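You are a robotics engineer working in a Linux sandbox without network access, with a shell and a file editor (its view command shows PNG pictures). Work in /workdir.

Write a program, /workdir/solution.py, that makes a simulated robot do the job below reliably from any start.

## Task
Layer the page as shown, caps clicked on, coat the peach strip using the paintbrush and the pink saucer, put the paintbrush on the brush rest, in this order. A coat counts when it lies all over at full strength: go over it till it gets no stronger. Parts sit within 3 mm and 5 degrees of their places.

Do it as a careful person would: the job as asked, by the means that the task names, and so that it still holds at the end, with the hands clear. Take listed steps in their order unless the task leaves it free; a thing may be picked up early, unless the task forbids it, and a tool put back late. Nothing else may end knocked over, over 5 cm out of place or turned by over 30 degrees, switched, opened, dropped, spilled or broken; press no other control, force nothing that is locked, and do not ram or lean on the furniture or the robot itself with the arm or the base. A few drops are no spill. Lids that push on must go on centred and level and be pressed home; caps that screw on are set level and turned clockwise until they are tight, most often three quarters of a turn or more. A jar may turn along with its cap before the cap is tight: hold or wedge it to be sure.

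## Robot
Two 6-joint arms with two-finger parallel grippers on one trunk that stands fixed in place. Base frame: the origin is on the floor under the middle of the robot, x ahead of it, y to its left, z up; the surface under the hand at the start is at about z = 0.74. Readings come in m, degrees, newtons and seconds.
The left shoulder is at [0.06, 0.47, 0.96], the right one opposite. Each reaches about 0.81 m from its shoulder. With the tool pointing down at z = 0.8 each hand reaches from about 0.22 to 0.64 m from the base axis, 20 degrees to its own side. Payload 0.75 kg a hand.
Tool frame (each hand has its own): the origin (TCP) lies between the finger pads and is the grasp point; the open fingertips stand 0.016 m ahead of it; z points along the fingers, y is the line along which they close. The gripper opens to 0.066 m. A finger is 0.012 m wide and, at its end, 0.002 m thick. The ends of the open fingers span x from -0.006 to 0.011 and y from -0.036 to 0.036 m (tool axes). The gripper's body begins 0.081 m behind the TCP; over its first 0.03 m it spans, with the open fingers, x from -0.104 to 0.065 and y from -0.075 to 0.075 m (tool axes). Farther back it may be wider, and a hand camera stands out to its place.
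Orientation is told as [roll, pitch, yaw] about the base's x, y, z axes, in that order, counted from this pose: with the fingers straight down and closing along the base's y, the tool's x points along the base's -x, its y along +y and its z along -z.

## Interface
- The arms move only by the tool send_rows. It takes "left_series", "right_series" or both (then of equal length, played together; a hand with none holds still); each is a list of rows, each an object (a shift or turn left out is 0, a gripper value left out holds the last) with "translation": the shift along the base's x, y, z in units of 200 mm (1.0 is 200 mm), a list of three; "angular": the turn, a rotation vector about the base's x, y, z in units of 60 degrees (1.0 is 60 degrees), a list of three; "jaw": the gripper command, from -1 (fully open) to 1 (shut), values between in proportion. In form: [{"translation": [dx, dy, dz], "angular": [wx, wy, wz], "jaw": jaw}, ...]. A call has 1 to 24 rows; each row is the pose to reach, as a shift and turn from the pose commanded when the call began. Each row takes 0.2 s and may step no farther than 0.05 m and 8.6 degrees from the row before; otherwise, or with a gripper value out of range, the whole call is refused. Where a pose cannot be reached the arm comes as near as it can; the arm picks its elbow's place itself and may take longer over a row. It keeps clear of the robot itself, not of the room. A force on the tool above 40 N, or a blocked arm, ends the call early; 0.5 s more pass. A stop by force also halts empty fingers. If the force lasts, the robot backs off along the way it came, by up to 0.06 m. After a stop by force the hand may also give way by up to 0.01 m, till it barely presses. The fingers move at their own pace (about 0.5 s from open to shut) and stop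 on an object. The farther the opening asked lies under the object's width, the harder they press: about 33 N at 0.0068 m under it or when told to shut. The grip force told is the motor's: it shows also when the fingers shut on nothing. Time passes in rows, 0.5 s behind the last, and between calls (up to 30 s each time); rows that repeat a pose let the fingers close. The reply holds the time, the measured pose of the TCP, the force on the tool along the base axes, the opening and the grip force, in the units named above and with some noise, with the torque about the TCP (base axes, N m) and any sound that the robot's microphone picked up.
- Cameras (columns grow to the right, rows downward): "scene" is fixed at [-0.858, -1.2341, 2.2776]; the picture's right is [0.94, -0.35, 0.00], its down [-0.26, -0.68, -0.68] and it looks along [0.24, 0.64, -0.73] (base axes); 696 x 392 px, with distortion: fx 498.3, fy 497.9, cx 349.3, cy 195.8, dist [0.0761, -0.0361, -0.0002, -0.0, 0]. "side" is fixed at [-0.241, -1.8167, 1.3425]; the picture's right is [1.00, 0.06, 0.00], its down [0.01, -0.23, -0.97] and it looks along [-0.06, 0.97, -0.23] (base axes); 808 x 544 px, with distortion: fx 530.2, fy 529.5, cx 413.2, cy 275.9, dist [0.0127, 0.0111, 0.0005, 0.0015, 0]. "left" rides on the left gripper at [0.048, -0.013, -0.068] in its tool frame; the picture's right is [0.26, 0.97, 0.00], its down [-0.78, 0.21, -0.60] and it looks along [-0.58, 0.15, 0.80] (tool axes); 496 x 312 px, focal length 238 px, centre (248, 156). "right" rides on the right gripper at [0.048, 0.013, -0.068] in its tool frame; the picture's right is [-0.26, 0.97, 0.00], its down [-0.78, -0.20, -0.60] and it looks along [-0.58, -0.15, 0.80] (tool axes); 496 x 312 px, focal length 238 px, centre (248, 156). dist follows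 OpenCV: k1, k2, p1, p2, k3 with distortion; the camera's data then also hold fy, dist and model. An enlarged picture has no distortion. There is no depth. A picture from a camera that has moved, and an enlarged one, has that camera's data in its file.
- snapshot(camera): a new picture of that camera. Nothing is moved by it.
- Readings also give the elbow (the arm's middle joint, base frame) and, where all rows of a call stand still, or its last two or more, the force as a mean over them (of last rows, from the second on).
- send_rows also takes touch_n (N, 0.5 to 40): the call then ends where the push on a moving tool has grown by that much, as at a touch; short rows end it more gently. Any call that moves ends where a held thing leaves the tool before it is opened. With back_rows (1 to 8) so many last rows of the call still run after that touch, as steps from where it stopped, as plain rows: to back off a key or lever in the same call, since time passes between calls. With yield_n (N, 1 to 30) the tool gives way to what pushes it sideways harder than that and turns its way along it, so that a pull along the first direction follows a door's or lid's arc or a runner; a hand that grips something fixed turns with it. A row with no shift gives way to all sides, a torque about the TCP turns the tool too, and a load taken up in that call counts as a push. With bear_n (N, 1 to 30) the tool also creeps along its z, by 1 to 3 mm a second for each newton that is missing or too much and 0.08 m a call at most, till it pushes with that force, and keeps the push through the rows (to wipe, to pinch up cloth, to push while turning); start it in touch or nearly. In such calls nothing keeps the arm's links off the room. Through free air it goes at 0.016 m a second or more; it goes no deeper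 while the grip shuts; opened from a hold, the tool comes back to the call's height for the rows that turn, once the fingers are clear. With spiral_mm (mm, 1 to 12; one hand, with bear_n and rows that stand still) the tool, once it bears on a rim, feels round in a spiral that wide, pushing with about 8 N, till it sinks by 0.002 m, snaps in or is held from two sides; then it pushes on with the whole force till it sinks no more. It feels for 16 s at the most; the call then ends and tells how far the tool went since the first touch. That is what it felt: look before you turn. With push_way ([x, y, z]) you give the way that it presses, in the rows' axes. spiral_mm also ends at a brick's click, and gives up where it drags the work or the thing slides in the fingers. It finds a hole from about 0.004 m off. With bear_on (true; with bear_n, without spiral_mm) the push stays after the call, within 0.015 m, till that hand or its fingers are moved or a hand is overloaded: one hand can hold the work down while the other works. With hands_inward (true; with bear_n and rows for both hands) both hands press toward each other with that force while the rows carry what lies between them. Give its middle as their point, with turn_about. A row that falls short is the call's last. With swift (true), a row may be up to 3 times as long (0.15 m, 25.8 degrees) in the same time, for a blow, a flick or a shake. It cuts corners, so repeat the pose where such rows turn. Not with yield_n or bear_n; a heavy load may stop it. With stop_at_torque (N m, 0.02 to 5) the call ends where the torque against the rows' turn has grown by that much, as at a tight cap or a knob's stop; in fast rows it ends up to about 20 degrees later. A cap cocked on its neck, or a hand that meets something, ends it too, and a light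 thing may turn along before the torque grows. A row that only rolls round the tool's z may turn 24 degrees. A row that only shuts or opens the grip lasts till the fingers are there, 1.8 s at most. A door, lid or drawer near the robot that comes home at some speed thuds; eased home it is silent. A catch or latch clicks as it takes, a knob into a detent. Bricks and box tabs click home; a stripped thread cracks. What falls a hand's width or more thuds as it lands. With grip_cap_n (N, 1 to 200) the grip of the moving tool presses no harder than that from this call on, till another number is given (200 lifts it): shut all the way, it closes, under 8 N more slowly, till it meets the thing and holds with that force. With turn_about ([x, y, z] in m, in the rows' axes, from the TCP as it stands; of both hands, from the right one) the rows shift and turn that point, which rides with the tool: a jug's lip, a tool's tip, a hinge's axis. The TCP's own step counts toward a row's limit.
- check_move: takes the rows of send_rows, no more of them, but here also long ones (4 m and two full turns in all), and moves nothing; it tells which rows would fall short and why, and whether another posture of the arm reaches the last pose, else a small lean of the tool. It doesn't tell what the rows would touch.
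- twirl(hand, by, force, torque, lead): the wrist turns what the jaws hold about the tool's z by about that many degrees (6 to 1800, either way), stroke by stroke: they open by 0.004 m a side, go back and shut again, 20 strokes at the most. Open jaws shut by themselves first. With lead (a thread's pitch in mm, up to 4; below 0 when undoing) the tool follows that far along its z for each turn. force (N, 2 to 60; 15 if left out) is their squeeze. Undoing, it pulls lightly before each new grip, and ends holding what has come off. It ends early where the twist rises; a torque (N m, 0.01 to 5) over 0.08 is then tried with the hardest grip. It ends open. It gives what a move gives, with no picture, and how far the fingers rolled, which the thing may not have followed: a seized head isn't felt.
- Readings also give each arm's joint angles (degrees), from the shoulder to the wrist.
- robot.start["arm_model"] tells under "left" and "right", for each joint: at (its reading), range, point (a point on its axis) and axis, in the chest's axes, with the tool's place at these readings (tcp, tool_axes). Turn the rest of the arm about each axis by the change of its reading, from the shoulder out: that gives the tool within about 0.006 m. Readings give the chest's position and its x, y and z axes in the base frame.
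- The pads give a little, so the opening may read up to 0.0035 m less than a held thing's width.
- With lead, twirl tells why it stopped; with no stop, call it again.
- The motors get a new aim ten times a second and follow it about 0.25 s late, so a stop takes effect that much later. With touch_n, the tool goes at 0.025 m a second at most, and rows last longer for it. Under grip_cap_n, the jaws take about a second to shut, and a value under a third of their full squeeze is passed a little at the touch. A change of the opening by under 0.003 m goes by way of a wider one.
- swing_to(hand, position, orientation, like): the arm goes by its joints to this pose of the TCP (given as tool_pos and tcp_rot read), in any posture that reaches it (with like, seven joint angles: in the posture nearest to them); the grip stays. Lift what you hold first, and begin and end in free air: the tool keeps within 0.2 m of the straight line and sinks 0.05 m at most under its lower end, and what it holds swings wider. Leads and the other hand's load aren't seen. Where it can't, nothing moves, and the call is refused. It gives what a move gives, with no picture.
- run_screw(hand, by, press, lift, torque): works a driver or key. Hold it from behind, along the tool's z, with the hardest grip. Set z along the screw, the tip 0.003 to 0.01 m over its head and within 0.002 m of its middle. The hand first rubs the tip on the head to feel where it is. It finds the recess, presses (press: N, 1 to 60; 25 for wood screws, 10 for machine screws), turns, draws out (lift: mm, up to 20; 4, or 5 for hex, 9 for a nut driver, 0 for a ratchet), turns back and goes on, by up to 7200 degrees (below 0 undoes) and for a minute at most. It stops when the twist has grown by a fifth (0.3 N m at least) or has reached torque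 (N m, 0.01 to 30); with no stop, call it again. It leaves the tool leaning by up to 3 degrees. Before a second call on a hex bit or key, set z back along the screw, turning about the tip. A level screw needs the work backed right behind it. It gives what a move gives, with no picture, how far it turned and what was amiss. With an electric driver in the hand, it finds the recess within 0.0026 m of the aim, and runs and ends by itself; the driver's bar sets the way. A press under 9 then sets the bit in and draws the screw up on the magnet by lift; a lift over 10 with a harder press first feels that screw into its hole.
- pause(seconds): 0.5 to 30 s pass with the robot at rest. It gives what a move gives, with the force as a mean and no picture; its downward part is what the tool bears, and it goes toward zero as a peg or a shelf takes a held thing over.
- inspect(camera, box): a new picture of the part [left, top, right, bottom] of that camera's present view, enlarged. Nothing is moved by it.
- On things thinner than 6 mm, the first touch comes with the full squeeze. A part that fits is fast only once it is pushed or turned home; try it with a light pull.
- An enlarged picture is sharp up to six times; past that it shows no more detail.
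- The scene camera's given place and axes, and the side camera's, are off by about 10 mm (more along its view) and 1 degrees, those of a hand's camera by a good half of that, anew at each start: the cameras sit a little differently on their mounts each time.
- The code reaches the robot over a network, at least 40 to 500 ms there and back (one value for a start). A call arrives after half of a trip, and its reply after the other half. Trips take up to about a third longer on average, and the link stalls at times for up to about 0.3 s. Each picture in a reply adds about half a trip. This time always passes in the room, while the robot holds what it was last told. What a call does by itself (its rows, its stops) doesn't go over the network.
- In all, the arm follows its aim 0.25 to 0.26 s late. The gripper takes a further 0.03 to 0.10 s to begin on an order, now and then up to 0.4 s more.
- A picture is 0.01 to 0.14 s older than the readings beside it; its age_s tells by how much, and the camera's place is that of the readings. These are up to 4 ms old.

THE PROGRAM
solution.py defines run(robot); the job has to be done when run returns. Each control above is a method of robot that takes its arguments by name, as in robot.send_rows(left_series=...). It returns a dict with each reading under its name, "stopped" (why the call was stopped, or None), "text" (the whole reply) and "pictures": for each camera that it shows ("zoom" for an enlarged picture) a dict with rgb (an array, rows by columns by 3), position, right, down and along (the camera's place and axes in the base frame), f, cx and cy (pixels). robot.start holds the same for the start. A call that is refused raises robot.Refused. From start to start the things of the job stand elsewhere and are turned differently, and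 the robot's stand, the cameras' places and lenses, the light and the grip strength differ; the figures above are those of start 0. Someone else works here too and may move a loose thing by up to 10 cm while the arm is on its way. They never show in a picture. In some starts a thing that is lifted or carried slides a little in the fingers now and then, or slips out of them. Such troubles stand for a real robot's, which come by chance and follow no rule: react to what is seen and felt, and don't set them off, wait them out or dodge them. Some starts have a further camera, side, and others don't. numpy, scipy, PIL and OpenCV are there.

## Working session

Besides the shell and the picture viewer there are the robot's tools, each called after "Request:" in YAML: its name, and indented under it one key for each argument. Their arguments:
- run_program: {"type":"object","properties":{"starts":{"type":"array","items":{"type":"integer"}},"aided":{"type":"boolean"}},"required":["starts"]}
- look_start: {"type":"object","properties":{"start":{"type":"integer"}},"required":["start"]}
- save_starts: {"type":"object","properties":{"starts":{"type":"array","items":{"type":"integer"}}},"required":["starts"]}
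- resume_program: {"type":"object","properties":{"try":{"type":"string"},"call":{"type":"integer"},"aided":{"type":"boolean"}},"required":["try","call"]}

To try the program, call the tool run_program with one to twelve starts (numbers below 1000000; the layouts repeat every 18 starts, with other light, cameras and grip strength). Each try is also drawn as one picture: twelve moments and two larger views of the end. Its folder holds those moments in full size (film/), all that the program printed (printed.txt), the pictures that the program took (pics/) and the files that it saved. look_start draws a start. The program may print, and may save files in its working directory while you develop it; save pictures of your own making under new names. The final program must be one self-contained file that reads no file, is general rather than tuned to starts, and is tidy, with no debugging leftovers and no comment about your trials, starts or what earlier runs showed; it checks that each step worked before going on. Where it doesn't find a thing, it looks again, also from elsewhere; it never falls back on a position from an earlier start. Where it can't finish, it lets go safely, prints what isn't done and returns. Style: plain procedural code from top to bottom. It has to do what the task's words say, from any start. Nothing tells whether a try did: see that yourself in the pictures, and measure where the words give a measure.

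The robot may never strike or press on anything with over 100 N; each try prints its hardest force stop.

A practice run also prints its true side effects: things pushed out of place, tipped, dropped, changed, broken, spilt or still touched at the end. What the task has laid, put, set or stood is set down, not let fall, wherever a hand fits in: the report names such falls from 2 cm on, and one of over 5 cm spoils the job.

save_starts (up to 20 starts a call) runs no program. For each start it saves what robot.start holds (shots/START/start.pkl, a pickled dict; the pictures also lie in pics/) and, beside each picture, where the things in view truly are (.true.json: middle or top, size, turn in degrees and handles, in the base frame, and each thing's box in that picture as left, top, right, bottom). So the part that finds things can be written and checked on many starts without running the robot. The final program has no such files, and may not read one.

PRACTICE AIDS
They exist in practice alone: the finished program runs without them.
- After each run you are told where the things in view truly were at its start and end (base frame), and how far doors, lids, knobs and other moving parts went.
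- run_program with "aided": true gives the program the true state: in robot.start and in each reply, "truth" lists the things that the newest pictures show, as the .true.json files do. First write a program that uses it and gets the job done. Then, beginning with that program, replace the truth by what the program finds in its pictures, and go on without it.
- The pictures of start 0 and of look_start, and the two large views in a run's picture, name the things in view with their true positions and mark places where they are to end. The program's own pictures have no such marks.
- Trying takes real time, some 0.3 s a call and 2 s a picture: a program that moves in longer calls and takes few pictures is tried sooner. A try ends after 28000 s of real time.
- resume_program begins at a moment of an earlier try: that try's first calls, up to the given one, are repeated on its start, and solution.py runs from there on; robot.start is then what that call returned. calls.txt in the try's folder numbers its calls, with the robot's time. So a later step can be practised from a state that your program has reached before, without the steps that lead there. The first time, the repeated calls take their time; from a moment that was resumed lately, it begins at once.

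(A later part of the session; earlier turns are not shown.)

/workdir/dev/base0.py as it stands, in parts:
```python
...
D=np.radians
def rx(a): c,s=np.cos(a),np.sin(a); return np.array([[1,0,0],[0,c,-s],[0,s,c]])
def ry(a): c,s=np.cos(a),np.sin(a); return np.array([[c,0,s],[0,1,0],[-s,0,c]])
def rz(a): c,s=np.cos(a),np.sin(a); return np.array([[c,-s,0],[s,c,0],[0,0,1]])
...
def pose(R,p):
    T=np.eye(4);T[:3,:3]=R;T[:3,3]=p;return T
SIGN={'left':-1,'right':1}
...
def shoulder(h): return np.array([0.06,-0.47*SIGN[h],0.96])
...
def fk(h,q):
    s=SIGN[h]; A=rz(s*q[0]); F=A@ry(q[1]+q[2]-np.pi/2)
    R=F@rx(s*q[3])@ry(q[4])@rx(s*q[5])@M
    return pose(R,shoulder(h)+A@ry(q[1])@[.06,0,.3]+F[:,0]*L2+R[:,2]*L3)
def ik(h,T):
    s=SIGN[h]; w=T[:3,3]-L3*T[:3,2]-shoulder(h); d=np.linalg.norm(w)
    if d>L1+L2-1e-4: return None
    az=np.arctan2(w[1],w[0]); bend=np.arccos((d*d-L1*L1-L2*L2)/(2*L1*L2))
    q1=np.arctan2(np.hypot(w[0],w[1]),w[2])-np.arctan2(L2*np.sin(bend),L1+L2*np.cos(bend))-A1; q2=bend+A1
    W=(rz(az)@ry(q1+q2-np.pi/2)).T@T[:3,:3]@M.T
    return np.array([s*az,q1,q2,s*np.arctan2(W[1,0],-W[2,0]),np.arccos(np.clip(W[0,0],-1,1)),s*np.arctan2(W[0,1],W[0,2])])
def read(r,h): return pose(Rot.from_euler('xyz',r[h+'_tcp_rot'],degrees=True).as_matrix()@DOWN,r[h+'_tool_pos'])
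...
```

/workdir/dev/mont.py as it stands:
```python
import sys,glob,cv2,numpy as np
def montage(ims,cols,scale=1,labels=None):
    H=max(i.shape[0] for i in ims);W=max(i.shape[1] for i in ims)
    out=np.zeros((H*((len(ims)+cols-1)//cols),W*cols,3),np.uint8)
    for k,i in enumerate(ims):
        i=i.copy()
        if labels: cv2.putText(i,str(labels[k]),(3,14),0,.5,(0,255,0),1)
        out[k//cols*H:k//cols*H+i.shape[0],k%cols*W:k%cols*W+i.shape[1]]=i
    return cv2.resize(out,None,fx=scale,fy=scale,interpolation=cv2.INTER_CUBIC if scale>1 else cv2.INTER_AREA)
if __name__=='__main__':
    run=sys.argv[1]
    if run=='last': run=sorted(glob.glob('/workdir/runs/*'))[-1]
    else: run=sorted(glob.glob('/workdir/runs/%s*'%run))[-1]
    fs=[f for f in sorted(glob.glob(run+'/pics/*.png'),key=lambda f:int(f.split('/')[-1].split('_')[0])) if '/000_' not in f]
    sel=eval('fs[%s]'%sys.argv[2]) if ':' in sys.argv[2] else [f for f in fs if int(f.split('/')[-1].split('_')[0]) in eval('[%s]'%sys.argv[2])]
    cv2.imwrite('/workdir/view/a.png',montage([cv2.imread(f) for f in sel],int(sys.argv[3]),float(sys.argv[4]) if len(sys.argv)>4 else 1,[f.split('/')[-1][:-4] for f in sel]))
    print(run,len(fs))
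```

View /workdir/view/a.png

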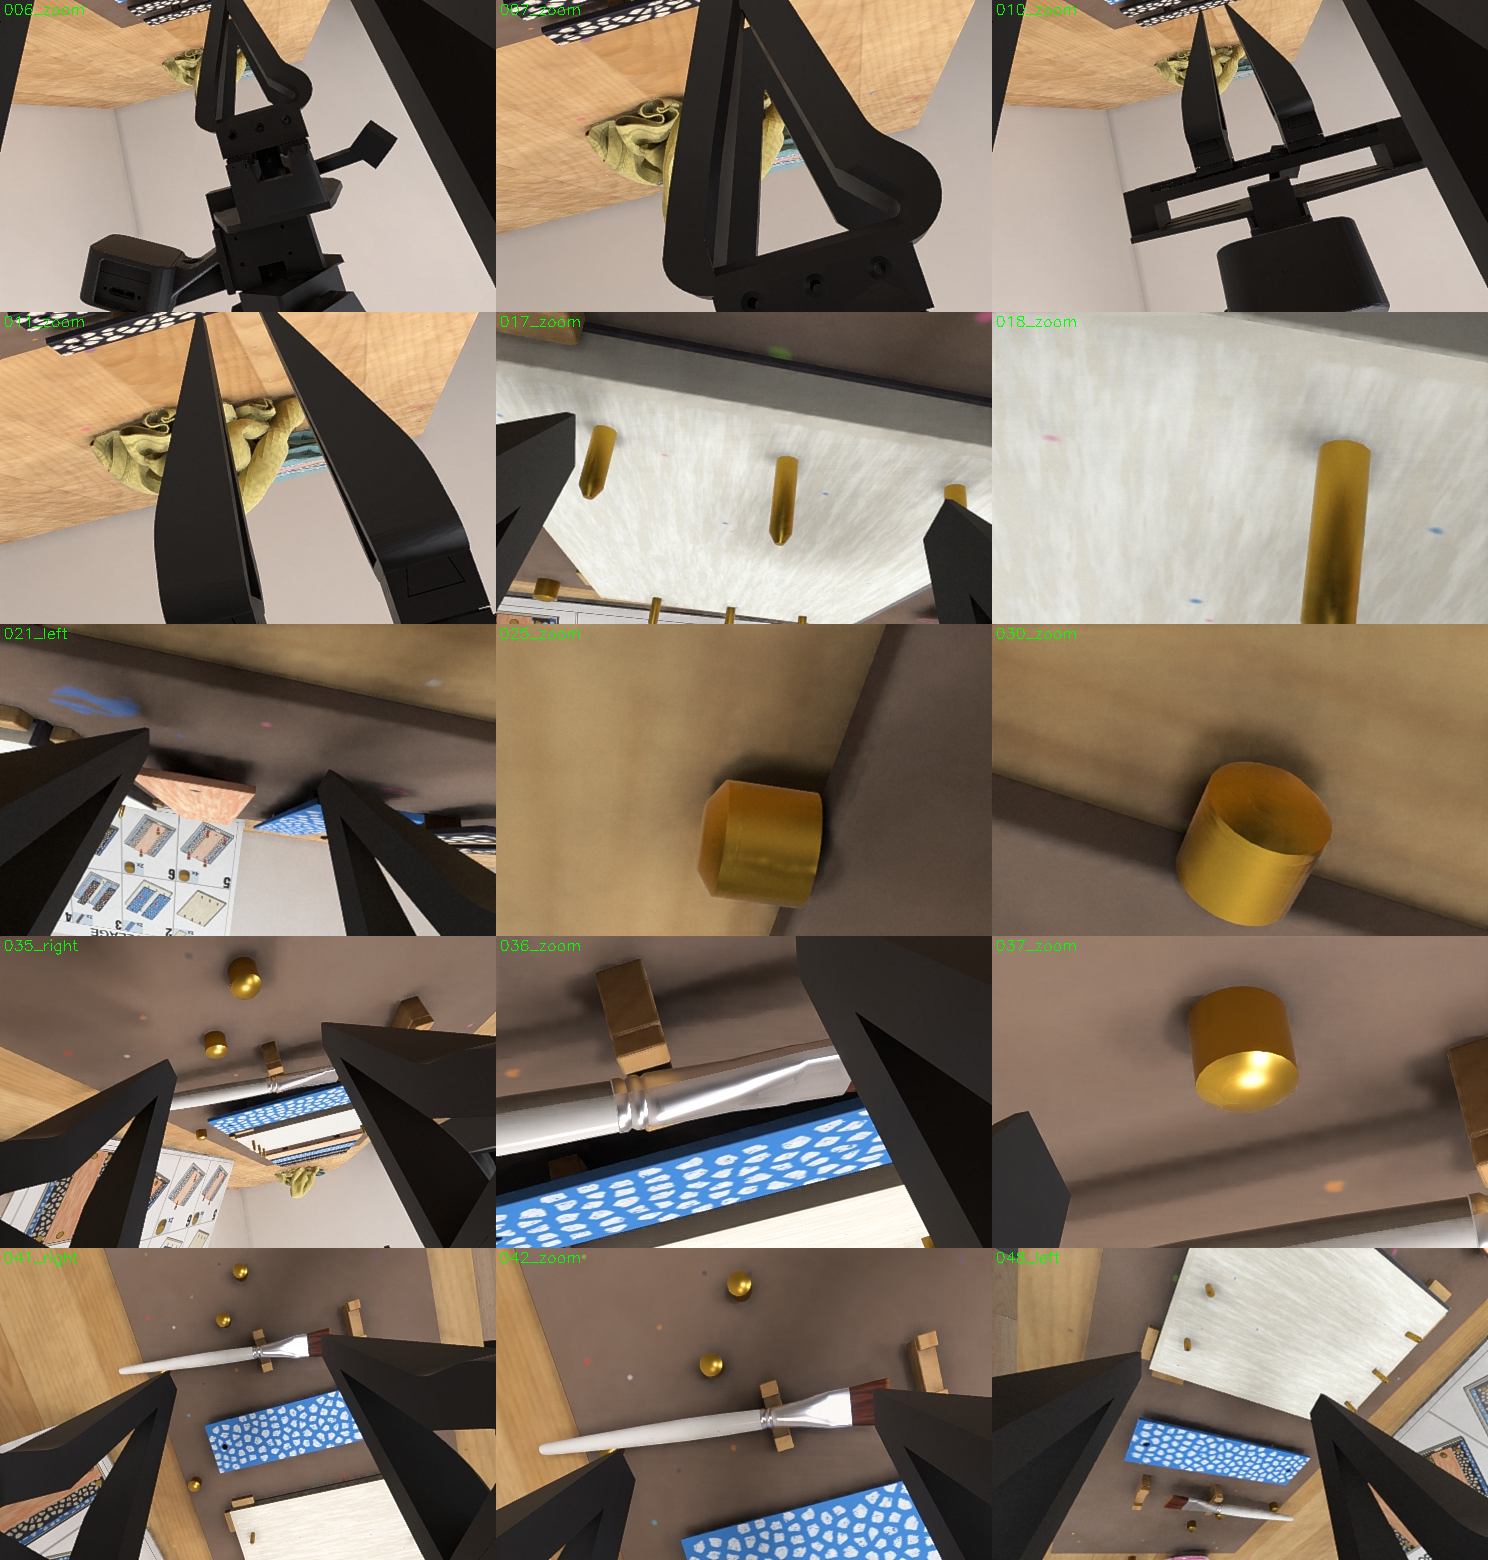

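```bash
cd /workdir/dev && cat > an0.py <<'E'
from base0 import *
from scipy.optimize import least_squares
from scipy.ndimage import map_coordinates, gaussian_filter
from mont import montage
np.set_printoptions(precision=4,suppress=True,linewidth=200)
def campose(pic): 
    R=np.array([pic['right'],pic['down'],pic['along']]).T; return pose(Rot.from_matrix(R).as_matrix(),pic['position'])
def proj(pic,C,P):
    v=(np.asarray(P)-C[:3,3])@C[:3,:3]; return v[...,:2]/np.maximum(v[...,2:],1e-3)*pic['f']+[pic['cx']-.5,pic['cy']-.5]
def nudge(C,x): return pose(Rot.from_rotvec(x[3:]).as_matrix()@C[:3,:3],C[:3,3]+x[:3])
def box_edges(c,sx,sy,z0,z1,eye,cue):
    out=[]
    for n,t,a,b in (((1,0),(0,1),sx,sy),((-1,0),(0,1),sx,sy),((0,1),(1,0),sy,sx),((0,-1),(1,0),sy,sx)):
        n=np.array([*n,0.]);t=np.array([*t,0.]); m=np.array([c[0],c[1],0])+n*a/2
        m[2]=z0 if (eye-m)@n>0 else z1
        out.append((m-t*(b/2-.002),m+t*(b/2-.002),n,cue))
    return out
def model(j,eye):
    E=[]
    for dy,w,cue in ((-.15,.056,'blue'),(.225,.056,'blue'),(.138,.058,'peach')):
        E+=box_edges((j[0],j[1]+dy),.2,w,.761,.765,eye,cue)
    E+=box_edges(j,.3,.84,.74,.749,eye,'board')
    return E
def cues(rgb):
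    f=gaussian_filter(rgb.astype(np.float32),(.7,.7,0)); r,g,b=f[...,0],f[...,1],f[...,2]
    return dict(blue=(b-r)/(b+r+20)*150+b*.3,peach=r*.7,board=-(r+g-1.3*b)*.8,page=b*.7), cv2.dilate((f.max(2)<50).astype(np.uint8),np.ones((5,5)))
def measure(pic,C,E,cu,mask,reach):
    H,W=mask.shape; out=[]
    for a,b,n,cue in E:
        L=np.linalg.norm(b-a); P=a+(b-a)*np.linspace(0,1,int(L/.004))[:,None]
        u=proj(pic,C,P); ok=((P-C[:3,3])@C[:3,2]>.02)&(u>3).all(1)&(u<[W-4,H-4]).all(1)
        P,u=P[ok],u[ok]
        if len(P)<4: continue
        t=u[-1]-u[0]; t/=np.linalg.norm(t); nn=np.array([-t[1],t[0]]); nn*=np.sign((proj(pic,C,P[0]+n*.001)-u[0])@nn)
        s=np.arange(-reach,reach+.1,.5); S=u[:,None]+s[None,:,None]*nn
        g=-np.gradient(map_coordinates(cu[cue],[S[...,1],S[...,0]],order=1,mode='nearest'),.5,axis=1)
        g*=1-map_coordinates(mask,[S[...,1],S[...,0]],order=0,mode='nearest')
        k=g.argmax(1); i=np.arange(len(k)); ok=(k>0)&(k<len(s)-1)&(g[i,k]>4); i,k=i[ok],k[ok]
        d=s[k]+.25*(g[i,k-1]-g[i,k+1])/(g[i,k-1]-2*g[i,k]+g[i,k+1]-1e-9)
        out+=[(*P[a_],*(u[a_]+d_*nn),*nn) for a_,d_ in zip(i,d)]
    return np.array(out)
def coarse(pic,C,j):
    rgb=pic['rgb'].astype(np.float32); r,g,b=cv2.split(cv2.blur(rgb,(7,7)))
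    obs=np.dstack([(b-r>15),(b>140)&(r-b<45)&(r-b>-5)]).astype(np.float32); valid=(rgb.max(2)>50).astype(np.float32)
    obs=(obs-.3)*valid[...,None]; best=(-1e9,)
    for roll in D(np.arange(-6,7,2)):
        C2=nudge(C,np.r_[0,0,0,C[:3,2]*roll]); m=np.zeros((312+100,496+100,2),np.float32)
        for dy,w,l,col in ((-.15,.056,.2,(1,0)),(.225,.056,.2,(1,0)),(0,.14,.205,(0,1))):
            cv2.fillConvexPoly(m,(proj(pic,C2,[[j[0]+a*l/2,j[1]+dy+b*w/2,.763] for a,b in((1,1),(1,-1),(-1,-1),(-1,1))])+50).astype(np.int32),col)
        sc=cv2.matchTemplate(m,obs,cv2.TM_CCORR); _,v,_,l=cv2.minMaxLoc(sc)
        if v>best[0]: best=(v,nudge(C2,np.r_[0,0,0,C2[:3,:3]@[-(l[1]-50)/280,(l[0]-50)/280,0]]))
    return best[1]
def fit(pic,j,C=None):
    C=coarse(pic,campose(pic),j) if C is None else C; cu,mask=cues(pic['rgb'])
    for reach in (12,10,8,5,3,2):
        m=measure(pic,C,model(j,C[:3,3]),cu,mask,reach)
        f=lambda x:((proj(pic,nudge(C,x),m[:,:3])-m[:,3:5])*m[:,5:]).sum(1)
        s=least_squares(f,np.zeros(6),loss='cauchy',f_scale=reach/6); C=nudge(C,s.x)
    cov=np.linalg.inv(s.jac.T@s.jac)*.3**2
    return C,np.median(abs(s.fun)),len(m),np.sqrt(np.diag(cov))
def draw(pic,C,E,sc=1):
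    im=cv2.resize(pic['rgb'][...,::-1].copy(),None,fx=sc,fy=sc,interpolation=cv2.INTER_CUBIC)
    for a,b,*_ in E:
        P=a+(b-a)*np.linspace(0,1,30)[:,None]; P=P[(P-C[:3,3])@C[:3,2]>.02]
        for u in proj(pic,C,P): cv2.circle(im,tuple(np.int32((u+.5)*sc)),1,(0,255,0),-1)
    return im
if __name__=='__main__':
    log=pickle.load(open('../runs/006_start0/log.pkl','rb')); ims=[]; out=[]
    for e in log:
        if e.get('tag')!='cal': continue
        pic=list(e['r']['pictures'].values())[0]; C,res,n,sd=fit(pic,(.44,.05)); C0=campose(pic)
        print(e['cam'],round(res,2),n,((C[:3,3]-C0[:3,3])*1e3).round(1),np.degrees(Rot.from_matrix(C[:3,:3]@C0[:3,:3].T).as_rotvec()).round(2),(sd[:3]*1e3).round(1))
        ims.append(draw(pic,C,model((.44,.05),C[:3,3]))); out.append((e,C,res,sd))
    pickle.dump(out,open('cal0.pkl','wb'))
    cv2.imwrite('../view/a.png',montage(ims[::4]+ims[1:2],3))
E
python3 an0.py
```

```text
left 0.13 299 [ 2.2  1.2 -8.7] [ 1.14 -3.77 -2.31] [0.2 0.2 0.2]
left 0.1 203 [-11.3  -7.8 -17.2] [ 2.7  -3.93 -1.41] [0.4 0.4 0.2]
left 0.21 327 [-12.   -6.2 -17. ] [ 2.7  -3.56 -1.03] [0.3 0.3 0.2]
left 0.12 254 [ -6.2 -16.8  -8.9] [ 2.26 -2.58 -2.19] [0.5 0.2 0.1]
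left 0.13 202 [-13.2  -3.8 -14.9] [ 2.19 -3.64 -1.37] [0.3 0.2 0.1]
left 0.19 271 [ -8.7  -5.5 -16.1] [ 3.16 -3.33 -1.18] [0.4 0.2 0.1]
left 0.12 394 [ -1.2  -2.1 -14.2] [ 1.72 -4.75 -2.26] [0.3 0.2 0.3]
left 0.15 260 [-12.5  -5.7 -16.7] [ 2.67 -3.74 -0.82] [0.5 0.4 0.1]
left 0.28 317 [ -8.3 -14.8 -11. ] [ 2.55 -2.49 -2.26] [0.5 0.3 0.1]
left 0.23 393 [ -5.8  -5.9 -19.9] [ 1.86 -4.8  -0.79] [0.3 0.3 0.2]
left 0.13 128 [-14.5 -12.4 -15.2] [ 2.72 -3.17 -2.32] [0.4 0.3 0.2]
left 0.25 209 [ -4.8  -1.2 -20.2] [ 1.74 -4.3  -2.3 ] [0.6 0.2 0.2]
left 0.25 394 [ -9.7  -9.5 -12.2] [ 1.78 -3.25 -1.87] [0.4 0.2 0.2]
left 0.16 263 [ -7.9  -2.7 -17. ] [ 2.85 -3.39 -2.13] [0.2 0.2 0.2]
left 0.15 376 [ 3.8  2.1 -9.3] [ 1.81 -3.03 -2.15] [0.4 0.3 0.2]
left 0.2 419 [ 2.3 -2.7 -8.9] [ 1.4  -4.06 -2.99] [0.2 0.1 0.2]
right 0.22 410 [ 0.  -5.8  6.4] [-1.52  1.94 -2.42] [0.2 0.2 0.2]
right 0.12 262 [ 8.  -7.5 11.4] [ 0.21  3.71 -0.82] [0.6 0.2 0.1]
right 0.26 359 [-0.9 -5.3 10.4] [-1.55  1.27 -2.86] [0.4 0.1 0.2]
right 0.16 349 [ 7.6 -4.7 11. ] [-0.84  3.32 -1.82] [0.4 0.2 0.2]
right 0.18 230 [ 2.  -5.6  4.6] [-0.72  2.01 -2.41] [0.3 0.3 0.3]
right 0.24 482 [-2.3 -5.2  9.2] [-1.66  1.23 -2.7 ] [0.4 0.2 0.3]
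right 0.12 275 [ 1.5 -5.7  3. ] [-0.43  1.48 -2.95] [0.3 0.3 0.3]
right 0.16 234 [-1.2 -8.9  2.6] [ 0.23  1.19 -2.39] [0.7 0.4 0.2]
right 0.16 560 [-0.4 -6.   9.4] [-1.4   2.11 -2.92] [0.2 0.1 0.3]
right 0.31 231 [10.6 -4.1 11.4] [-1.28  3.74 -0.98] [0.5 0.2 0.1]
right 0.29 418 [-3.1 -3.5  5.2] [-2.01  1.   -3.01] [0.2 0.2 0.2]
right 0.22 462 [ 2.6 -5.6 12.7] [-1.43  2.61 -2.11] [0.5 0.2 0.3]
right 0.15 430 [ 0.3 -6.2  2.3] [-0.73  1.76 -2.61] [0.4 0.3 0.5]
right 0.21 481 [-1.9 -3.1  7.1] [-1.5   0.53 -2.73] [0.4 0.3 0.3]
right 0.19 311 [ 2.9 -4.   9.4] [-1.52  2.49 -2.46] [0.2 0.3 0.3]
right 0.17 516 [-0.2 -6.6  9.7] [-1.16  1.99 -3.35] [0.2 0.1 0.2]
```

View /workdir/view/a.png

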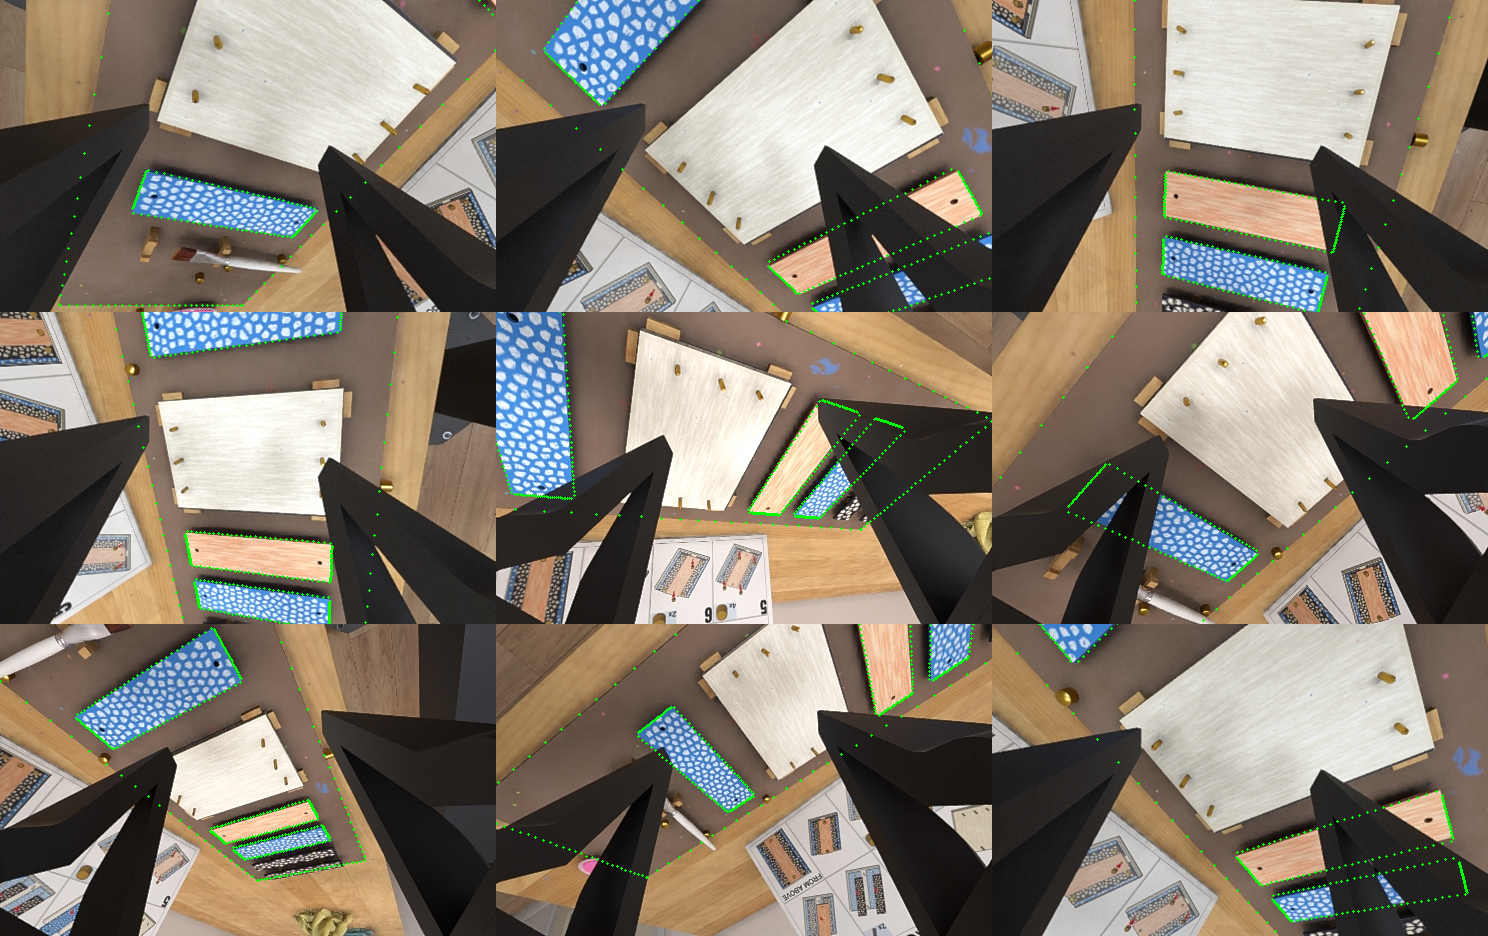

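```bash
cd /workdir/dev && cat > an1.py <<'E'
from an0 import *
out=pickle.load(open('cal0.pkl','rb'))
def mount(h):
    s=SIGN[h]; a=np.array([-.5768,-.1527*s,.8025]); r=np.array([-.256*s,.9667,0]); return pose(Rot.from_matrix(np.array([r,np.cross(a,r),a]).T).as_matrix(),[.0476,.0126*s,-.068])
def grav(h,q):
    a=q[1]+A1; b=q[1]+q[2]-np.pi/2; T=fk(h,q); s=SIGN[h]; A=rz(s*q[0]); F=A@ry(b); z=T[:3,2]
    m=np.cross(z,[0,0,-1]); t6=m@(F@rx(s*q[3]))[:,1]; t5=m@F[:,0]*s; tw=m@A[:,1]
    return np.array([np.sin(a),np.cos(b),tw,t5,t6])
for h in SIGN:
    data=[(ik(h,read(e['state'],h)),ik(h,e['cmd'][h]),C,sd,e) for e,C,res,sd in out if e['cam']==h]
    for mode in ('off','grav','back','grav+back','track'):
        def pred(x,q,qc):
            dq=x[:6].copy(); g=grav(h,q)
            if 'grav' in mode: dq+=[0,x[12]*g[0]+x[13]*g[1],x[14]*g[1],x[15]*g[3],x[16]*g[4],0]
            if 'back' in mode: dq+=x[17:23]*np.sign(qc-q)
            if 'track' in mode: dq+=x[17:23]*(qc-q)*50
            return fk(h,q+dq)@nudge(mount(h),x[6:12])
        def f(x):
            o=[]
            for q,qc,C,sd,e in data:
                P=pred(x,q,qc); o+=[(P[:3,3]-C[:3,3])/.001,Rot.from_matrix(P[:3,:3]@C[:3,:3].T).as_rotvec()/.004]
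            return np.r_[np.concatenate(o),x/.05]
        s=least_squares(f,np.zeros(23)); r=s.fun[:-23].reshape(-1,6)*[1,1,1,.229,.229,.229]
        print(h,mode,'rms',r.std(0).round(2),'off',np.degrees(s.x[:6]).round(2),'cam',(s.x[6:9]*1e3).round(1),np.degrees(s.x[9:12]).round(2),'\n    g',np.degrees(s.x[12:17]).round(2),'b',np.degrees(s.x[17:]).round(2))
    print(np.degrees([np.r_[q,qc-q] for q,qc,*_ in data]).round(1))
E
python3 an1.py
```

```text
left off rms [1.74 2.38 2.17 0.27 0.34 0.25] off [ 1.68  0.23  0.15 -4.1  -1.09  0.32] cam [4.1 1.8 9.7] [-0.39 -0.34 -0.33] 
    g [0. 0. 0. 0. 0.] b [0. 0. 0. 0. 0. 0.]
left grav rms [1.77 2.32 1.89 0.25 0.34 0.28] off [ 1.68 -1.37 -0.96 -4.09 -1.1   0.31] cam [4.1 1.8 8.4] [-0.4  -0.45 -0.32] 
    g [-1.09  2.57  1.19 -0.35 -0.88] b [0. 0. 0. 0. 0. 0.]
left back rms [1.57 2.42 2.11 0.27 0.35 0.27] off [ 1.7   0.17  0.16 -4.08 -1.14  0.33] cam [4.2 2.  9. ] [-0.4  -0.37 -0.33] 
    g [-0.  0. -0.  0. -0.] b [ 0.04 -0.17  0.06  0.03  0.05  0.04]
left grav+back rms [1.67 2.35 1.88 0.24 0.33 0.29] off [ 1.69 -0.68 -1.   -4.11 -1.16  0.31] cam [4.3 1.9 8. ] [-0.41 -0.43 -0.32] 
    g [-1.12  2.62  1.22 -0.43 -0.85] b [ 0.04  0.68 -0.   -0.03 -0.01  0.05]
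left track rms [1.75 2.31 2.14 0.29 0.34 0.27] off [ 1.68  0.2   0.14 -4.11 -1.13  0.32] cam [4.3 1.8 9.5] [-0.38 -0.34 -0.33] 
    g [ 0. -0.  0. -0.  0.] b [ 0.21 -0.05 -0.08  0.15  0.15 -0.01]
[[ 58.1  37.8  68.9  -7.2  72.3 -14.8  -0.1  -0.5  -0.6  -0.1  -0.1  -0.2]
 [ 47.8  44.9  54.    6.1  72.5  91.   -0.   -0.4  -0.9   0.1   0.2   0.2]
 [ 46.4  36.3  54.6  21.8  89.1  61.3  -0.2  -2.   -0.2   0.4   0.3  -0.5]
 [ 45.5  34.7  71.7  -4.8  54.1 148.5  -0.2  -2.   -0.3  -0.1  -0.1   0.1]
 [ 46.1  54.6  35.5  14.6  84.4  81.7   0.   -0.2  -1.3   0.1   0.6  -0. ]
 [ 39.3  38.5  54.3  14.   88.5  44.2   0.1  -1.9  -0.3  -0.    0.2  -0.2]
 [ 52.2   9.8  99.8  -7.4  57.8  -3.9   0.1  -1.6   0.1  -0.2  -0.5  -0.4]
 [ 46.   46.1  41.6  17.   90.5  65.9  -0.2  -0.3  -1.1   0.4   0.5   0.2]
 [ 42.2  21.5  88.   12.5  46.7 118.   -0.1  -1.8  -0.1  -0.1  -0.4   0.2]
 [ 64.3  32.7  57.4  -7.5  84.   59.2  -0.   -0.5  -0.8  -0.2   0.1  -0.3]
 [ 42.1  32.9  79.2  27.6  58.1  83.7   0.   -1.8  -0.3   0.1  -0.1   0.1]
 [ 54.1  29.7  76.    6.6  60.2  45.3  -0.1  -1.9  -0.7  -0.1   0.1  -0.3]
 [ 53.5  30.3  68.4   4.   59.9 123.   -0.1  -0.5  -0.8  -0.3  -0.    0.7]
 [ 38.5  13.9  99.8  25.2  59.7  15.3  -0.1  -1.6   0.1   0.3  -0.1  -0.3]
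 [ 41.2  21.4  89.2  10.9  61.1 -53.7   0.2  -0.4  -0.8  -0.2   0.2  -0. ]
 [ 50.3  13.3 104.9 -14.3  55.2 -27.2   0.2  -1.5   0.1  -0.2  -0.4   0.2]]
right off rms [2.3  1.66 2.62 0.18 0.53 0.2 ] off [-0.62  0.52 -0.35  0.65  1.57  0.98] cam [  0.6   1.2 -10.9] [0.07 0.63 0.98] 
    g [0. 0. 0. 0. 0.] b [0. 0. 0. 0. 0. 0.]
right grav rms [2.24 1.68 2.4  0.29 0.4  0.26] off [-0.62  1.09 -1.25  0.65  1.57  0.97] cam [  0.6   1.2 -12.4] [0.14 0.48 0.97] 
    g [-0.33 -0.19  0.99 -1.34 -0.9 ] b [0. 0. 0. 0. 0. 0.]
right back rms [2.37 1.71 2.51 0.24 0.44 0.23] off [-0.63  0.3  -0.16  0.69  1.51  0.96] cam [  0.6   1.2 -11.7] [0.1  0.56 0.96] 
    g [-0. -0.  0. -0.  0.] b [ 0.04 -0.3   0.16  0.21  0.1   0.04]
right grav+back rms [2.25 1.69 2.38 0.29 0.39 0.25] off [-0.62  0.68 -0.74  0.66  1.49  0.96] cam [  0.6   1.2 -12.6] [0.15 0.48 0.96] 
    g [-0.31 -0.46  1.25 -1.22 -0.55] b [ 0.03 -0.68  0.74  0.06  0.08  0.01]
right track rms [2.35 1.7  2.39 0.3  0.43 0.22] off [-0.63  0.65 -0.22  0.66  1.53  0.97] cam [  0.7   1.2 -11.7] [0.1  0.55 0.97] 
    g [ 0.  0.  0. -0.  0.] b [0.08 0.01 0.44 0.88 0.87 0.1 ]
[[ 61.3  34.6  68.6   4.   61.1  20.3  -0.2  -0.4  -0.8   0.3  -0.2  -0.3]
 [ 35.6  34.1  74.4  38.1  64.8  57.1   0.1  -1.1  -0.3   0.2   0.3   0.2]
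 [ 54.8  37.4  67.6  -1.8  75.2 -43.9   0.1  -0.5  -0.7  -0.1   0.1   0. ]
 [ 52.8  43.4  44.5  10.1  80.1  79.2  -0.1  -0.5  -0.7   0.2  -0.    0.1]
 [ 58.3  37.7  69.9   3.8  54.3  80.8   0.1  -2.   -0.3  -0.1  -0.    0. ]
 [ 58.7  40.2  49.3  -3.   85.2 -25.6   0.2  -0.4  -0.8  -0.1   0.    0.1]
 [ 63.2  37.7  67.5 -12.6  57.5  97.1   0.1  -2.   -0.3  -0.3  -0.1   0.5]
 [ 58.7  23.4  81.5 -14.7  43.2 167.8  -0.2  -2.   -0.1   0.   -0.4  -0.1]
 [ 55.8  10.9  98.3  -0.2  58.5 -24.   -0.1  -1.5  -0.3   0.1   0.1  -0.3]
 [ 34.6  53.7  43.6  34.7  84.   49.8   0.   -0.6  -0.5   0.6   0.   -0. ]
 [ 59.7  31.4  76.6   3.3  63.9  -9.5  -0.1  -1.9  -0.1  -0.2  -0.2  -0.3]
 [ 42.   21.1  77.5  12.3  79.6 -32.1   0.2  -1.6  -0.3   0.1   0.3  -0.1]
 [ 64.9  21.8  77.5  -7.4  64.   81.6   0.1  -0.5  -0.1  -0.1  -0.2   0.2]
 [ 65.2  48.5  32.6 -15.3 109.9  -7.3   0.2  -0.4  -0.7  -0.2   0.2  -0.3]
 [ 60.1  32.4  71.2   3.3  65.5  33.9  -0.1  -1.9  -0.2   0.3  -0.1   0.1]
 [ 52.2  24.9  91.6  -7.6  50.9 -37.1  -0.   -1.7  -0.2  -0.3  -0.1   0. ]]
```

```bash
cd /workdir/dev && cat > an2.py <<'E'
from an0 import *
from an1 import mount,grav
out=pickle.load(open('cal0.pkl','rb'))
for h in SIGN:
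    data=[]
    for e,C,res,sd in out:
        if e['cam']!=h: continue
        pic=list(e['r']['pictures'].values())[0]; cu,mask=cues(pic['rgb']); m=measure(pic,C,model((.44,.05),C[:3,3]),cu,mask,2)
        data.append((pic,C,m,e))
    def f(x):
        o=[]
        for i,(pic,C,m,e) in enumerate(data):
            C2=nudge(C,x[4+6*i:10+6*i]); v=(m[:,:3]-C2[:3,3])@C2[:3,:3]; n=v[:,:2]/v[:,2:]
            u=n*(1+x[3]*(n**2).sum(1,keepdims=True))*(238+x[0]*100)+[247.5+x[1]*100,155.5+x[2]*100]
            o.append(((u-m[:,3:5])*m[:,5:]).sum(1))
        return np.concatenate(o)
    s=least_squares(f,np.zeros(4+6*len(data)),loss='cauchy',f_scale=.3)
    print(h,s.x[:4]*[100,100,100,1],np.median(abs(s.fun)),np.median(abs(f(s.x*0))))
E
sed -i 's/^for h in SIGN:/for h in (SIGN if __name__=="__main__" else []):/' an1.py; python3 an2.py
cat > an3.py <<'E'
from an0 import *
from an1 import mount,grav
out=pickle.load(open('cal0.pkl','rb'))
for h in SIGN:
    data=[(ik(h,read(e['state'],h)),ik(h,e['cmd'][h]),C,sd,e) for e,C,res,sd in out if e['cam']==h]
    qm=np.mean([d[0] for d in data],0)
    for mode in ('off','base','gain','gain+base','gain+grav','len','tcp','sq'):
        def pred(x,q,qc):
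            dq=x[:6].copy(); g=grav(h,q)
            if 'grav' in mode: dq+=[0,x[12]*g[0]+x[13]*g[1],x[14]*g[1],x[15]*g[3],x[16]*g[4],0]
            if 'gain' in mode or 'sq' in mode: dq+=x[17:23]*(q-qm)
            if 'sq' in mode: dq+=x[23:29]*(q-qm)**2
            T=fk(h,q+dq)
            if 'len' in mode: T[:3,3]+=x[23]*T[:3,2]+(T[:3,3]-shoulder(h))*x[24]
            if 'tcp' in mode: T=nudge(T,np.r_[x[23:26],x[26:29]])
            if 'base' in mode: T=pose(Rot.from_rotvec(x[26:29]).as_matrix(),x[23:26])@T
            return T@nudge(mount(h),x[6:12])
        def f(x):
            o=[]
            for q,qc,C,sd,e in data:
                P=pred(x,q,qc); o+=[(P[:3,3]-C[:3,3])/.001,Rot.from_matrix(P[:3,:3]@C[:3,:3].T).as_rotvec()/.004]
            return np.r_[np.concatenate(o),x/.05]
        s=least_squares(f,np.zeros(29)); r=s.fun[:-29].reshape(-1,6)*[1,1,1,.229,.229,.229]
        print(h,mode,'rms',r.std(0).round(2),'off',np.degrees(s.x[:6]).round(2),'cam',(s.x[6:9]*1e3).round(1),np.degrees(s.x[9:12]).round(2),'\n    g',np.degrees(s.x[12:17]).round(2),'b',s.x[17:].round(4))
E
python3 an3.py
```

```text
left [-2.0613  1.2334 -2.4759 -0.0005] 0.1619821091489656 0.167324423789982
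right [-0.7472 -0.5678 -1.957  -0.002 ] 0.18156439930582752 0.18481497466563224
left off rms [1.74 2.38 2.17 0.27 0.34 0.25] off [ 1.68  0.23  0.15 -4.1  -1.09  0.32] cam [4.1 1.8 9.7] [-0.39 -0.34 -0.33] 
    g [0. 0. 0. 0. 0.] b [0. 0. 0. 0. 0. 0. 0. 0. 0. 0. 0. 0.]
left base rms [1.58 2.02 1.73 0.24 0.33 0.18] off [ 0.25  1.35 -0.61 -3.39 -0.34 -0.14] cam [5.2 2.5 4.5] [-0.49 -0.34  0.13] 
    g [-0. -0. -0.  0. -0.] b [-0.      0.      0.      0.     -0.      0.      0.011  -0.0116 -0.0065 -0.0084 -0.0211 -0.0103]
left gain rms [1.82 2.14 1.91 0.26 0.35 0.29] off [ 1.65  0.53  0.36 -4.1  -1.55  0.29] cam [4.9 1.4 6.3] [-0.37 -0.36 -0.3 ] 
    g [ 0.  0. -0.  0. -0.] b [-0.0094 -0.0193 -0.0121  0.0043  0.0004 -0.002   0.      0.      0.      0.      0.      0.    ]
left gain+base rms [1.56 1.64 1.67 0.22 0.34 0.22] off [ 0.32  2.39 -1.3  -3.4  -0.84 -0.14] cam [ 6.1  1.8 -0.9] [-0.51 -0.38  0.13] 
    g [ 0. -0.  0. -0. -0.] b [-0.0241 -0.0154 -0.0048  0.0039  0.0048 -0.0003  0.0076 -0.0076 -0.0059 -0.007  -0.0189 -0.0096]
left gain+grav rms [1.79 2.19 1.86 0.25 0.34 0.29] off [ 1.65 -1.25 -0.18 -4.05 -1.33  0.28] cam [4.6 1.6 6.7] [-0.41 -0.44 -0.29] 
    g [ 0.26  1.66  0.53 -0.09 -1.21] b [-0.008  -0.0239 -0.0094  0.0039 -0.0068 -0.002   0.      0.      0.      0.      0.      0.    ]
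left len rms [1.9  2.01 2.22 0.27 0.34 0.23] off [ 1.64  0.98 -0.86 -4.11 -0.88  0.31] cam [4.6 1.  4.4] [-0.42 -0.33 -0.32] 
    g [-0.  0.  0. -0. -0.] b [-0.      0.      0.      0.      0.      0.      0.0044 -0.0068  0.      0.      0.      0.    ]
left tcp rms [1.46 1.97 1.96 0.22 0.33 0.19] off [-0.08  0.68 -0.85 -3.32 -0.1   0.25] cam [6.3 2.8 2.7] [-0.4  -0.35 -0.26] 
    g [-0.  0. -0. -0. -0.] b [ 0.     -0.      0.      0.      0.     -0.     -0.0094 -0.0098 -0.0081  0.0028 -0.0162 -0.0297]
left sq rms [1.65 2.03 1.9  0.26 0.35 0.27] off [ 1.67  0.74  0.33 -4.23 -1.75  0.2 ] cam [5.  1.6 4.6] [-0.38 -0.34 -0.2 ] 
    g [-0. -0.  0. -0.  0.] b [-0.0137 -0.0226 -0.0147  0.0086 -0.0005 -0.001   0.0023 -0.0227  0.0128  0.0367 -0.0124  0.0039]
right off rms [2.3  1.66 2.62 0.18 0.53 0.2 ] off [-0.62  0.52 -0.35  0.65  1.57  0.98] cam [  0.6   1.2 -10.9] [0.07 0.63 0.98] 
    g [0. 0. 0. 0. 0.] b [0. 0. 0. 0. 0. 0. 0. 0. 0. 0. 0. 0.]
right base rms [1.78 1.23 1.76 0.21 0.39 0.14] off [-0.1   2.1  -0.06  1.29  1.78  1.67] cam [ -0.1   1.9 -11.5] [-0.18  0.51  1.66] 
    g [-0. -0. -0. -0. -0.] b [ 0.     -0.      0.     -0.      0.      0.      0.038   0.0109  0.0048  0.0201 -0.0341  0.0169]
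right gain rms [2.19 1.62 2.42 0.29 0.41 0.26] off [-0.61  0.57 -0.42  0.71  1.66  0.98] cam [  0.4   0.9 -10.8] [0.15 0.5  0.98] 
    g [ 0.  0. -0.  0.  0.] b [ 0.0051  0.0047  0.0086  0.0196  0.01   -0.001   0.      0.      0.      0.      0.      0.    ]
right gain+base rms [1.76 1.1  1.7  0.21 0.38 0.14] off [-0.21  2.53  0.15  1.41  1.85  1.67] cam [-0.6  1.5 -8.2] [-0.17  0.51  1.67] 
    g [0. 0. 0. 0. 0.] b [ 0.0072  0.0088  0.0075 -0.0108  0.0066 -0.0015  0.0458  0.0199  0.011   0.0293 -0.0428  0.0195]
right gain+grav rms [2.19 1.69 2.36 0.28 0.41 0.24] off [-0.61 -0.34 -2.55  0.72  1.89  0.97] cam [  0.3   0.9 -10.7] [0.18 0.45 0.97] 
    g [ 0.46  0.62  2.2  -0.53 -1.39] b [ 0.0059 -0.001   0.011   0.0124 -0.0015 -0.001   0.      0.      0.      0.      0.      0.    ]
right len rms [2.35 1.5  2.59 0.18 0.52 0.22] off [-0.61  0.17  0.14  0.65  1.46  0.98] cam [ 0.6  1.  -5.2] [0.06 0.62 0.98] 
    g [-0.  0.  0. -0. -0.] b [ 0.      0.      0.      0.      0.      0.     -0.0052  0.003   0.      0.      0.      0.    ]
right tcp rms [1.91 1.33 2.15 0.17 0.44 0.13] off [0.52 0.66 0.1  1.46 2.11 1.79] cam [  0.4   2.  -12.7] [-0.21  0.5   1.79] 
    g [-0.  0.  0.  0. -0.] b [ 0.      0.      0.     -0.     -0.     -0.      0.0135 -0.0041  0.002   0.0048 -0.0278  0.0106]
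right sq rms [2.13 1.64 2.4  0.28 0.41 0.25] off [-0.67  0.5  -0.36  0.7   1.78  1.  ] cam [  0.    1.  -10.3] [0.13 0.46 1.  ] 
    g [0. 0. 0. 0. 0.] b [ 0.014   0.0052  0.0089  0.0184  0.0151 -0.0003  0.0404  0.0056 -0.0082  0.004  -0.0139 -0.0008]
```

```bash
cd /workdir/dev && cat > an4.py <<'E'
from an0 import *
from an1 import mount,grav
out=pickle.load(open('cal0.pkl','rb'))
for h in SIGN:
    data=[]
    for e,C,res,sd in out:
        if e['cam']!=h: continue
        pic=list(e['r']['pictures'].values())[0]; cu,mask=cues(pic['rgb']); m=measure(pic,C,model((.44,.05),C[:3,3]),cu,mask,2)
        data.append((pic,C,m,ik(h,read(e['state'],h)),ik(h,e['cmd'][h])))
    for mode in ('off','grav','grav+back','grav+play'):
        def pred(x,i):
            pic,C,m,q,qc=data[i]
            dq=x[:6].copy(); g=grav(h,q)
            if 'grav' in mode: dq+=[0,x[12]*g[0]+x[13]*g[1],x[14]*g[1],x[15]*g[3],x[16]*g[4],0]
            if 'back' in mode: dq+=x[17:23]*np.sign(qc-q+D(np.array([0,1.2,.45,0,0,0])))
            if 'play' in mode: dq+=x[23+6*i:29+6*i]*.05
            return fk(h,q+dq)@nudge(mount(h),x[6:12])
        def f(x):
            return np.r_[np.concatenate([((proj(d[0],pred(x,i),d[2][:,:3])-d[2][:,3:5])*d[2][:,5:]).sum(1) for i,d in enumerate(data)]),x/.05*3]
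        n=23+(6*16 if 'play' in mode else 0)
        s=least_squares(f,np.zeros(n),loss='soft_l1',f_scale=.5)
        print(h,mode,'med',np.median(abs(s.fun[:-n])).round(2),'off',np.degrees(s.x[:6]).round(2),'cam',(s.x[6:9]*1e3).round(1),np.degrees(s.x[9:12]).round(2),'\n    g',np.degrees(s.x[12:17]).round(2),'b',np.degrees(s.x[17:23]).round(2))
    print(np.c_[np.degrees(s.x[23:]*.05).reshape(-1,6).round(2),np.degrees([d[4]-d[3] for d in data]).round(1)])
E
python3 an4.py
```

```text
left off med 0.45 off [ 1.47  0.18  0.02 -3.69 -0.84  0.18] cam [ 2.5  1.3 10.1] [-0.59 -0.21 -0.18] 
    g [0. 0. 0. 0. 0.] b [0. 0. 0. 0. 0. 0.]
left grav med 0.44 off [ 1.45  0.86 -0.59 -3.68 -0.81  0.17] cam [3.1 1.6 9.3] [-0.57 -0.3  -0.17] 
    g [-0.25 -0.31  0.44 -0.1  -0.03] b [0. 0. 0. 0. 0. 0.]
left grav+back med 0.43 off [ 1.46  0.93 -0.95 -3.71 -0.79  0.17] cam [3.2 1.8 9.3] [-0.54 -0.32 -0.17] 
    g [-0.31 -0.33  0.83 -0.19 -0.25] b [ 0.   -0.01 -0.02 -0.02 -0.04  0.01]
left grav+play med 0.25 off [ 1.76  0.34 -0.44 -4.23 -1.17  0.3 ] cam [2.9 1.9 8.1] [-0.39 -0.42 -0.31] 
    g [-0.58  0.4   0.74 -1.01 -0.57] b [ 0.  0. -0.  0. -0. -0.]
[[-0.31 -0.04  0.03  0.36  0.23 -0.01 -0.1  -0.5  -0.6  -0.1  -0.1  -0.2 ]
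 [-0.04  0.11  0.   -0.01 -0.11  0.21 -0.   -0.4  -0.9   0.1   0.2   0.2 ]
 [ 0.01 -0.   -0.03 -0.01 -0.04 -0.06 -0.2  -2.   -0.2   0.4   0.3  -0.5 ]
 [ 0.21 -0.14 -0.01  0.02  0.04  0.52 -0.2  -2.   -0.3  -0.1  -0.1   0.1 ]
 [-0.12  0.    0.03  0.01  0.03 -0.15  0.   -0.2  -1.3   0.1   0.6  -0.  ]
 [ 0.02 -0.03 -0.01 -0.02  0.02 -0.02  0.1  -1.9  -0.3  -0.    0.2  -0.2 ]
 [-0.    0.04  0.03 -0.01  0.01  0.34  0.1  -1.6   0.1  -0.2  -0.5  -0.4 ]
 [-0.05 -0.01  0.   -0.    0.01 -0.01 -0.2  -0.3  -1.1   0.4   0.5   0.2 ]
 [ 0.07 -0.15 -0.01  0.19  0.01  0.02 -0.1  -1.8  -0.1  -0.1  -0.4   0.2 ]
 [ 0.21  0.45 -0.03 -0.1  -0.12  0.52 -0.   -0.5  -0.8  -0.2   0.1  -0.3 ]
 [ 0.28  0.02 -0.07  0.   -0.42 -0.01  0.   -1.8  -0.3   0.1  -0.1   0.1 ]
 [-0.25  0.39  0.01 -0.02 -0.49 -0.22 -0.1  -1.9  -0.7  -0.1   0.1  -0.3 ]
 [-0.03  0.    0.04  0.21 -0.01 -0.   -0.1  -0.5  -0.8  -0.3  -0.    0.7 ]
 [ 0.04 -0.04 -0.08 -0.04 -0.12 -0.   -0.1  -1.6   0.1   0.3  -0.1  -0.3 ]
 [-0.29 -0.51  0.42  0.03  0.04 -0.01  0.2  -0.4  -0.8  -0.2   0.2  -0.  ]
 [ 0.18  0.1  -0.01 -0.1   0.17  0.85  0.2  -1.5   0.1  -0.2  -0.4   0.2 ]]
right off med 0.42 off [-0.81 -0.31  0.07  1.01  1.75  0.9 ] cam [-1.1  2.5 -5.8] [0.49 0.82 0.84] 
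    g [0. 0. 0. 0. 0.] b [0. 0. 0. 0. 0. 0.]
right grav med 0.38 off [-0.81 -1.12  0.36  1.    1.83  0.89] cam [-0.7  2.4 -6.3] [0.45 0.75 0.84] 
    g [-0.25  1.21 -0.53 -0.13  0.13] b [0. 0. 0. 0. 0. 0.]
right grav+back med 0.38 off [-0.81 -1.34  0.33  1.    1.83  0.9 ] cam [-0.8  2.4 -6.2] [0.45 0.77 0.84] 
    g [-0.18  1.36 -0.49  0.01  0.15] b [ 0.01 -0.01  0.    0.03 -0.   -0.01]
right grav+play med 0.25 off [-0.75  0.19 -0.41  0.81  1.9   0.91] cam [ 0.3  1.9 -8.9] [0.15 0.57 0.86] 
    g [-0.07  0.19 -0.01 -0.13 -0.26] b [-0. -0. -0.  0.  0. -0.]
[[-0.02  0.06  0.02 -0.06 -0.02 -0.01 -0.2  -0.4  -0.8   0.3  -0.2  -0.3 ]
 [ 0.19 -0.17 -0.03  0.04  0.12 -0.03  0.1  -1.1  -0.3   0.2   0.3   0.2 ]
 [-0.03 -0.17 -0.01  0.03  0.01  0.01  0.1  -0.5  -0.7  -0.1   0.1   0.  ]
 [ 0.13 -0.08 -0.01  0.05  0.08  0.   -0.1  -0.5  -0.7   0.2  -0.    0.1 ]
 [-0.    0.08  0.01  0.   -0.07  0.05  0.1  -2.   -0.3  -0.1  -0.    0.  ]
 [ 0.02 -0.06 -0.   -0.06  0.02 -0.01  0.2  -0.4  -0.8  -0.1   0.    0.1 ]
 [-0.03  0.14  0.    0.   -0.15  0.23  0.1  -2.   -0.3  -0.3  -0.1   0.5 ]
 [ 0.21 -0.01  0.03 -0.01  0.01 -0.05 -0.2  -2.   -0.1   0.   -0.4  -0.1 ]
 [-0.12  0.    0.01  0.11 -0.   -0.03 -0.1  -1.5  -0.3   0.1   0.1  -0.3 ]
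 [ 0.43  0.   -0.46 -0.62 -0.01  0.79  0.   -0.6  -0.5   0.6   0.   -0.  ]
 [ 0.28  0.21  0.01 -0.61 -0.24  0.72 -0.1  -1.9  -0.1  -0.2  -0.2  -0.3 ]
 [ 0.02 -0.06 -0.02 -0.    0.03 -0.03  0.2  -1.6  -0.3   0.1   0.3  -0.1 ]
 [-0.13  0.17  0.06  0.11 -0.02  0.04  0.1  -0.5  -0.1  -0.1  -0.2   0.2 ]
 [-0.    0.   -0.   -0.18 -0.12 -0.09  0.2  -0.4  -0.7  -0.2   0.2  -0.3 ]
 [-0.06  0.02  0.02 -0.    0.03 -0.03 -0.1  -1.9  -0.2   0.3  -0.1   0.1 ]
 [-0.11 -0.04 -0.09  0.17  0.04  0.02 -0.   -1.7  -0.2  -0.3  -0.1   0.  ]]
```

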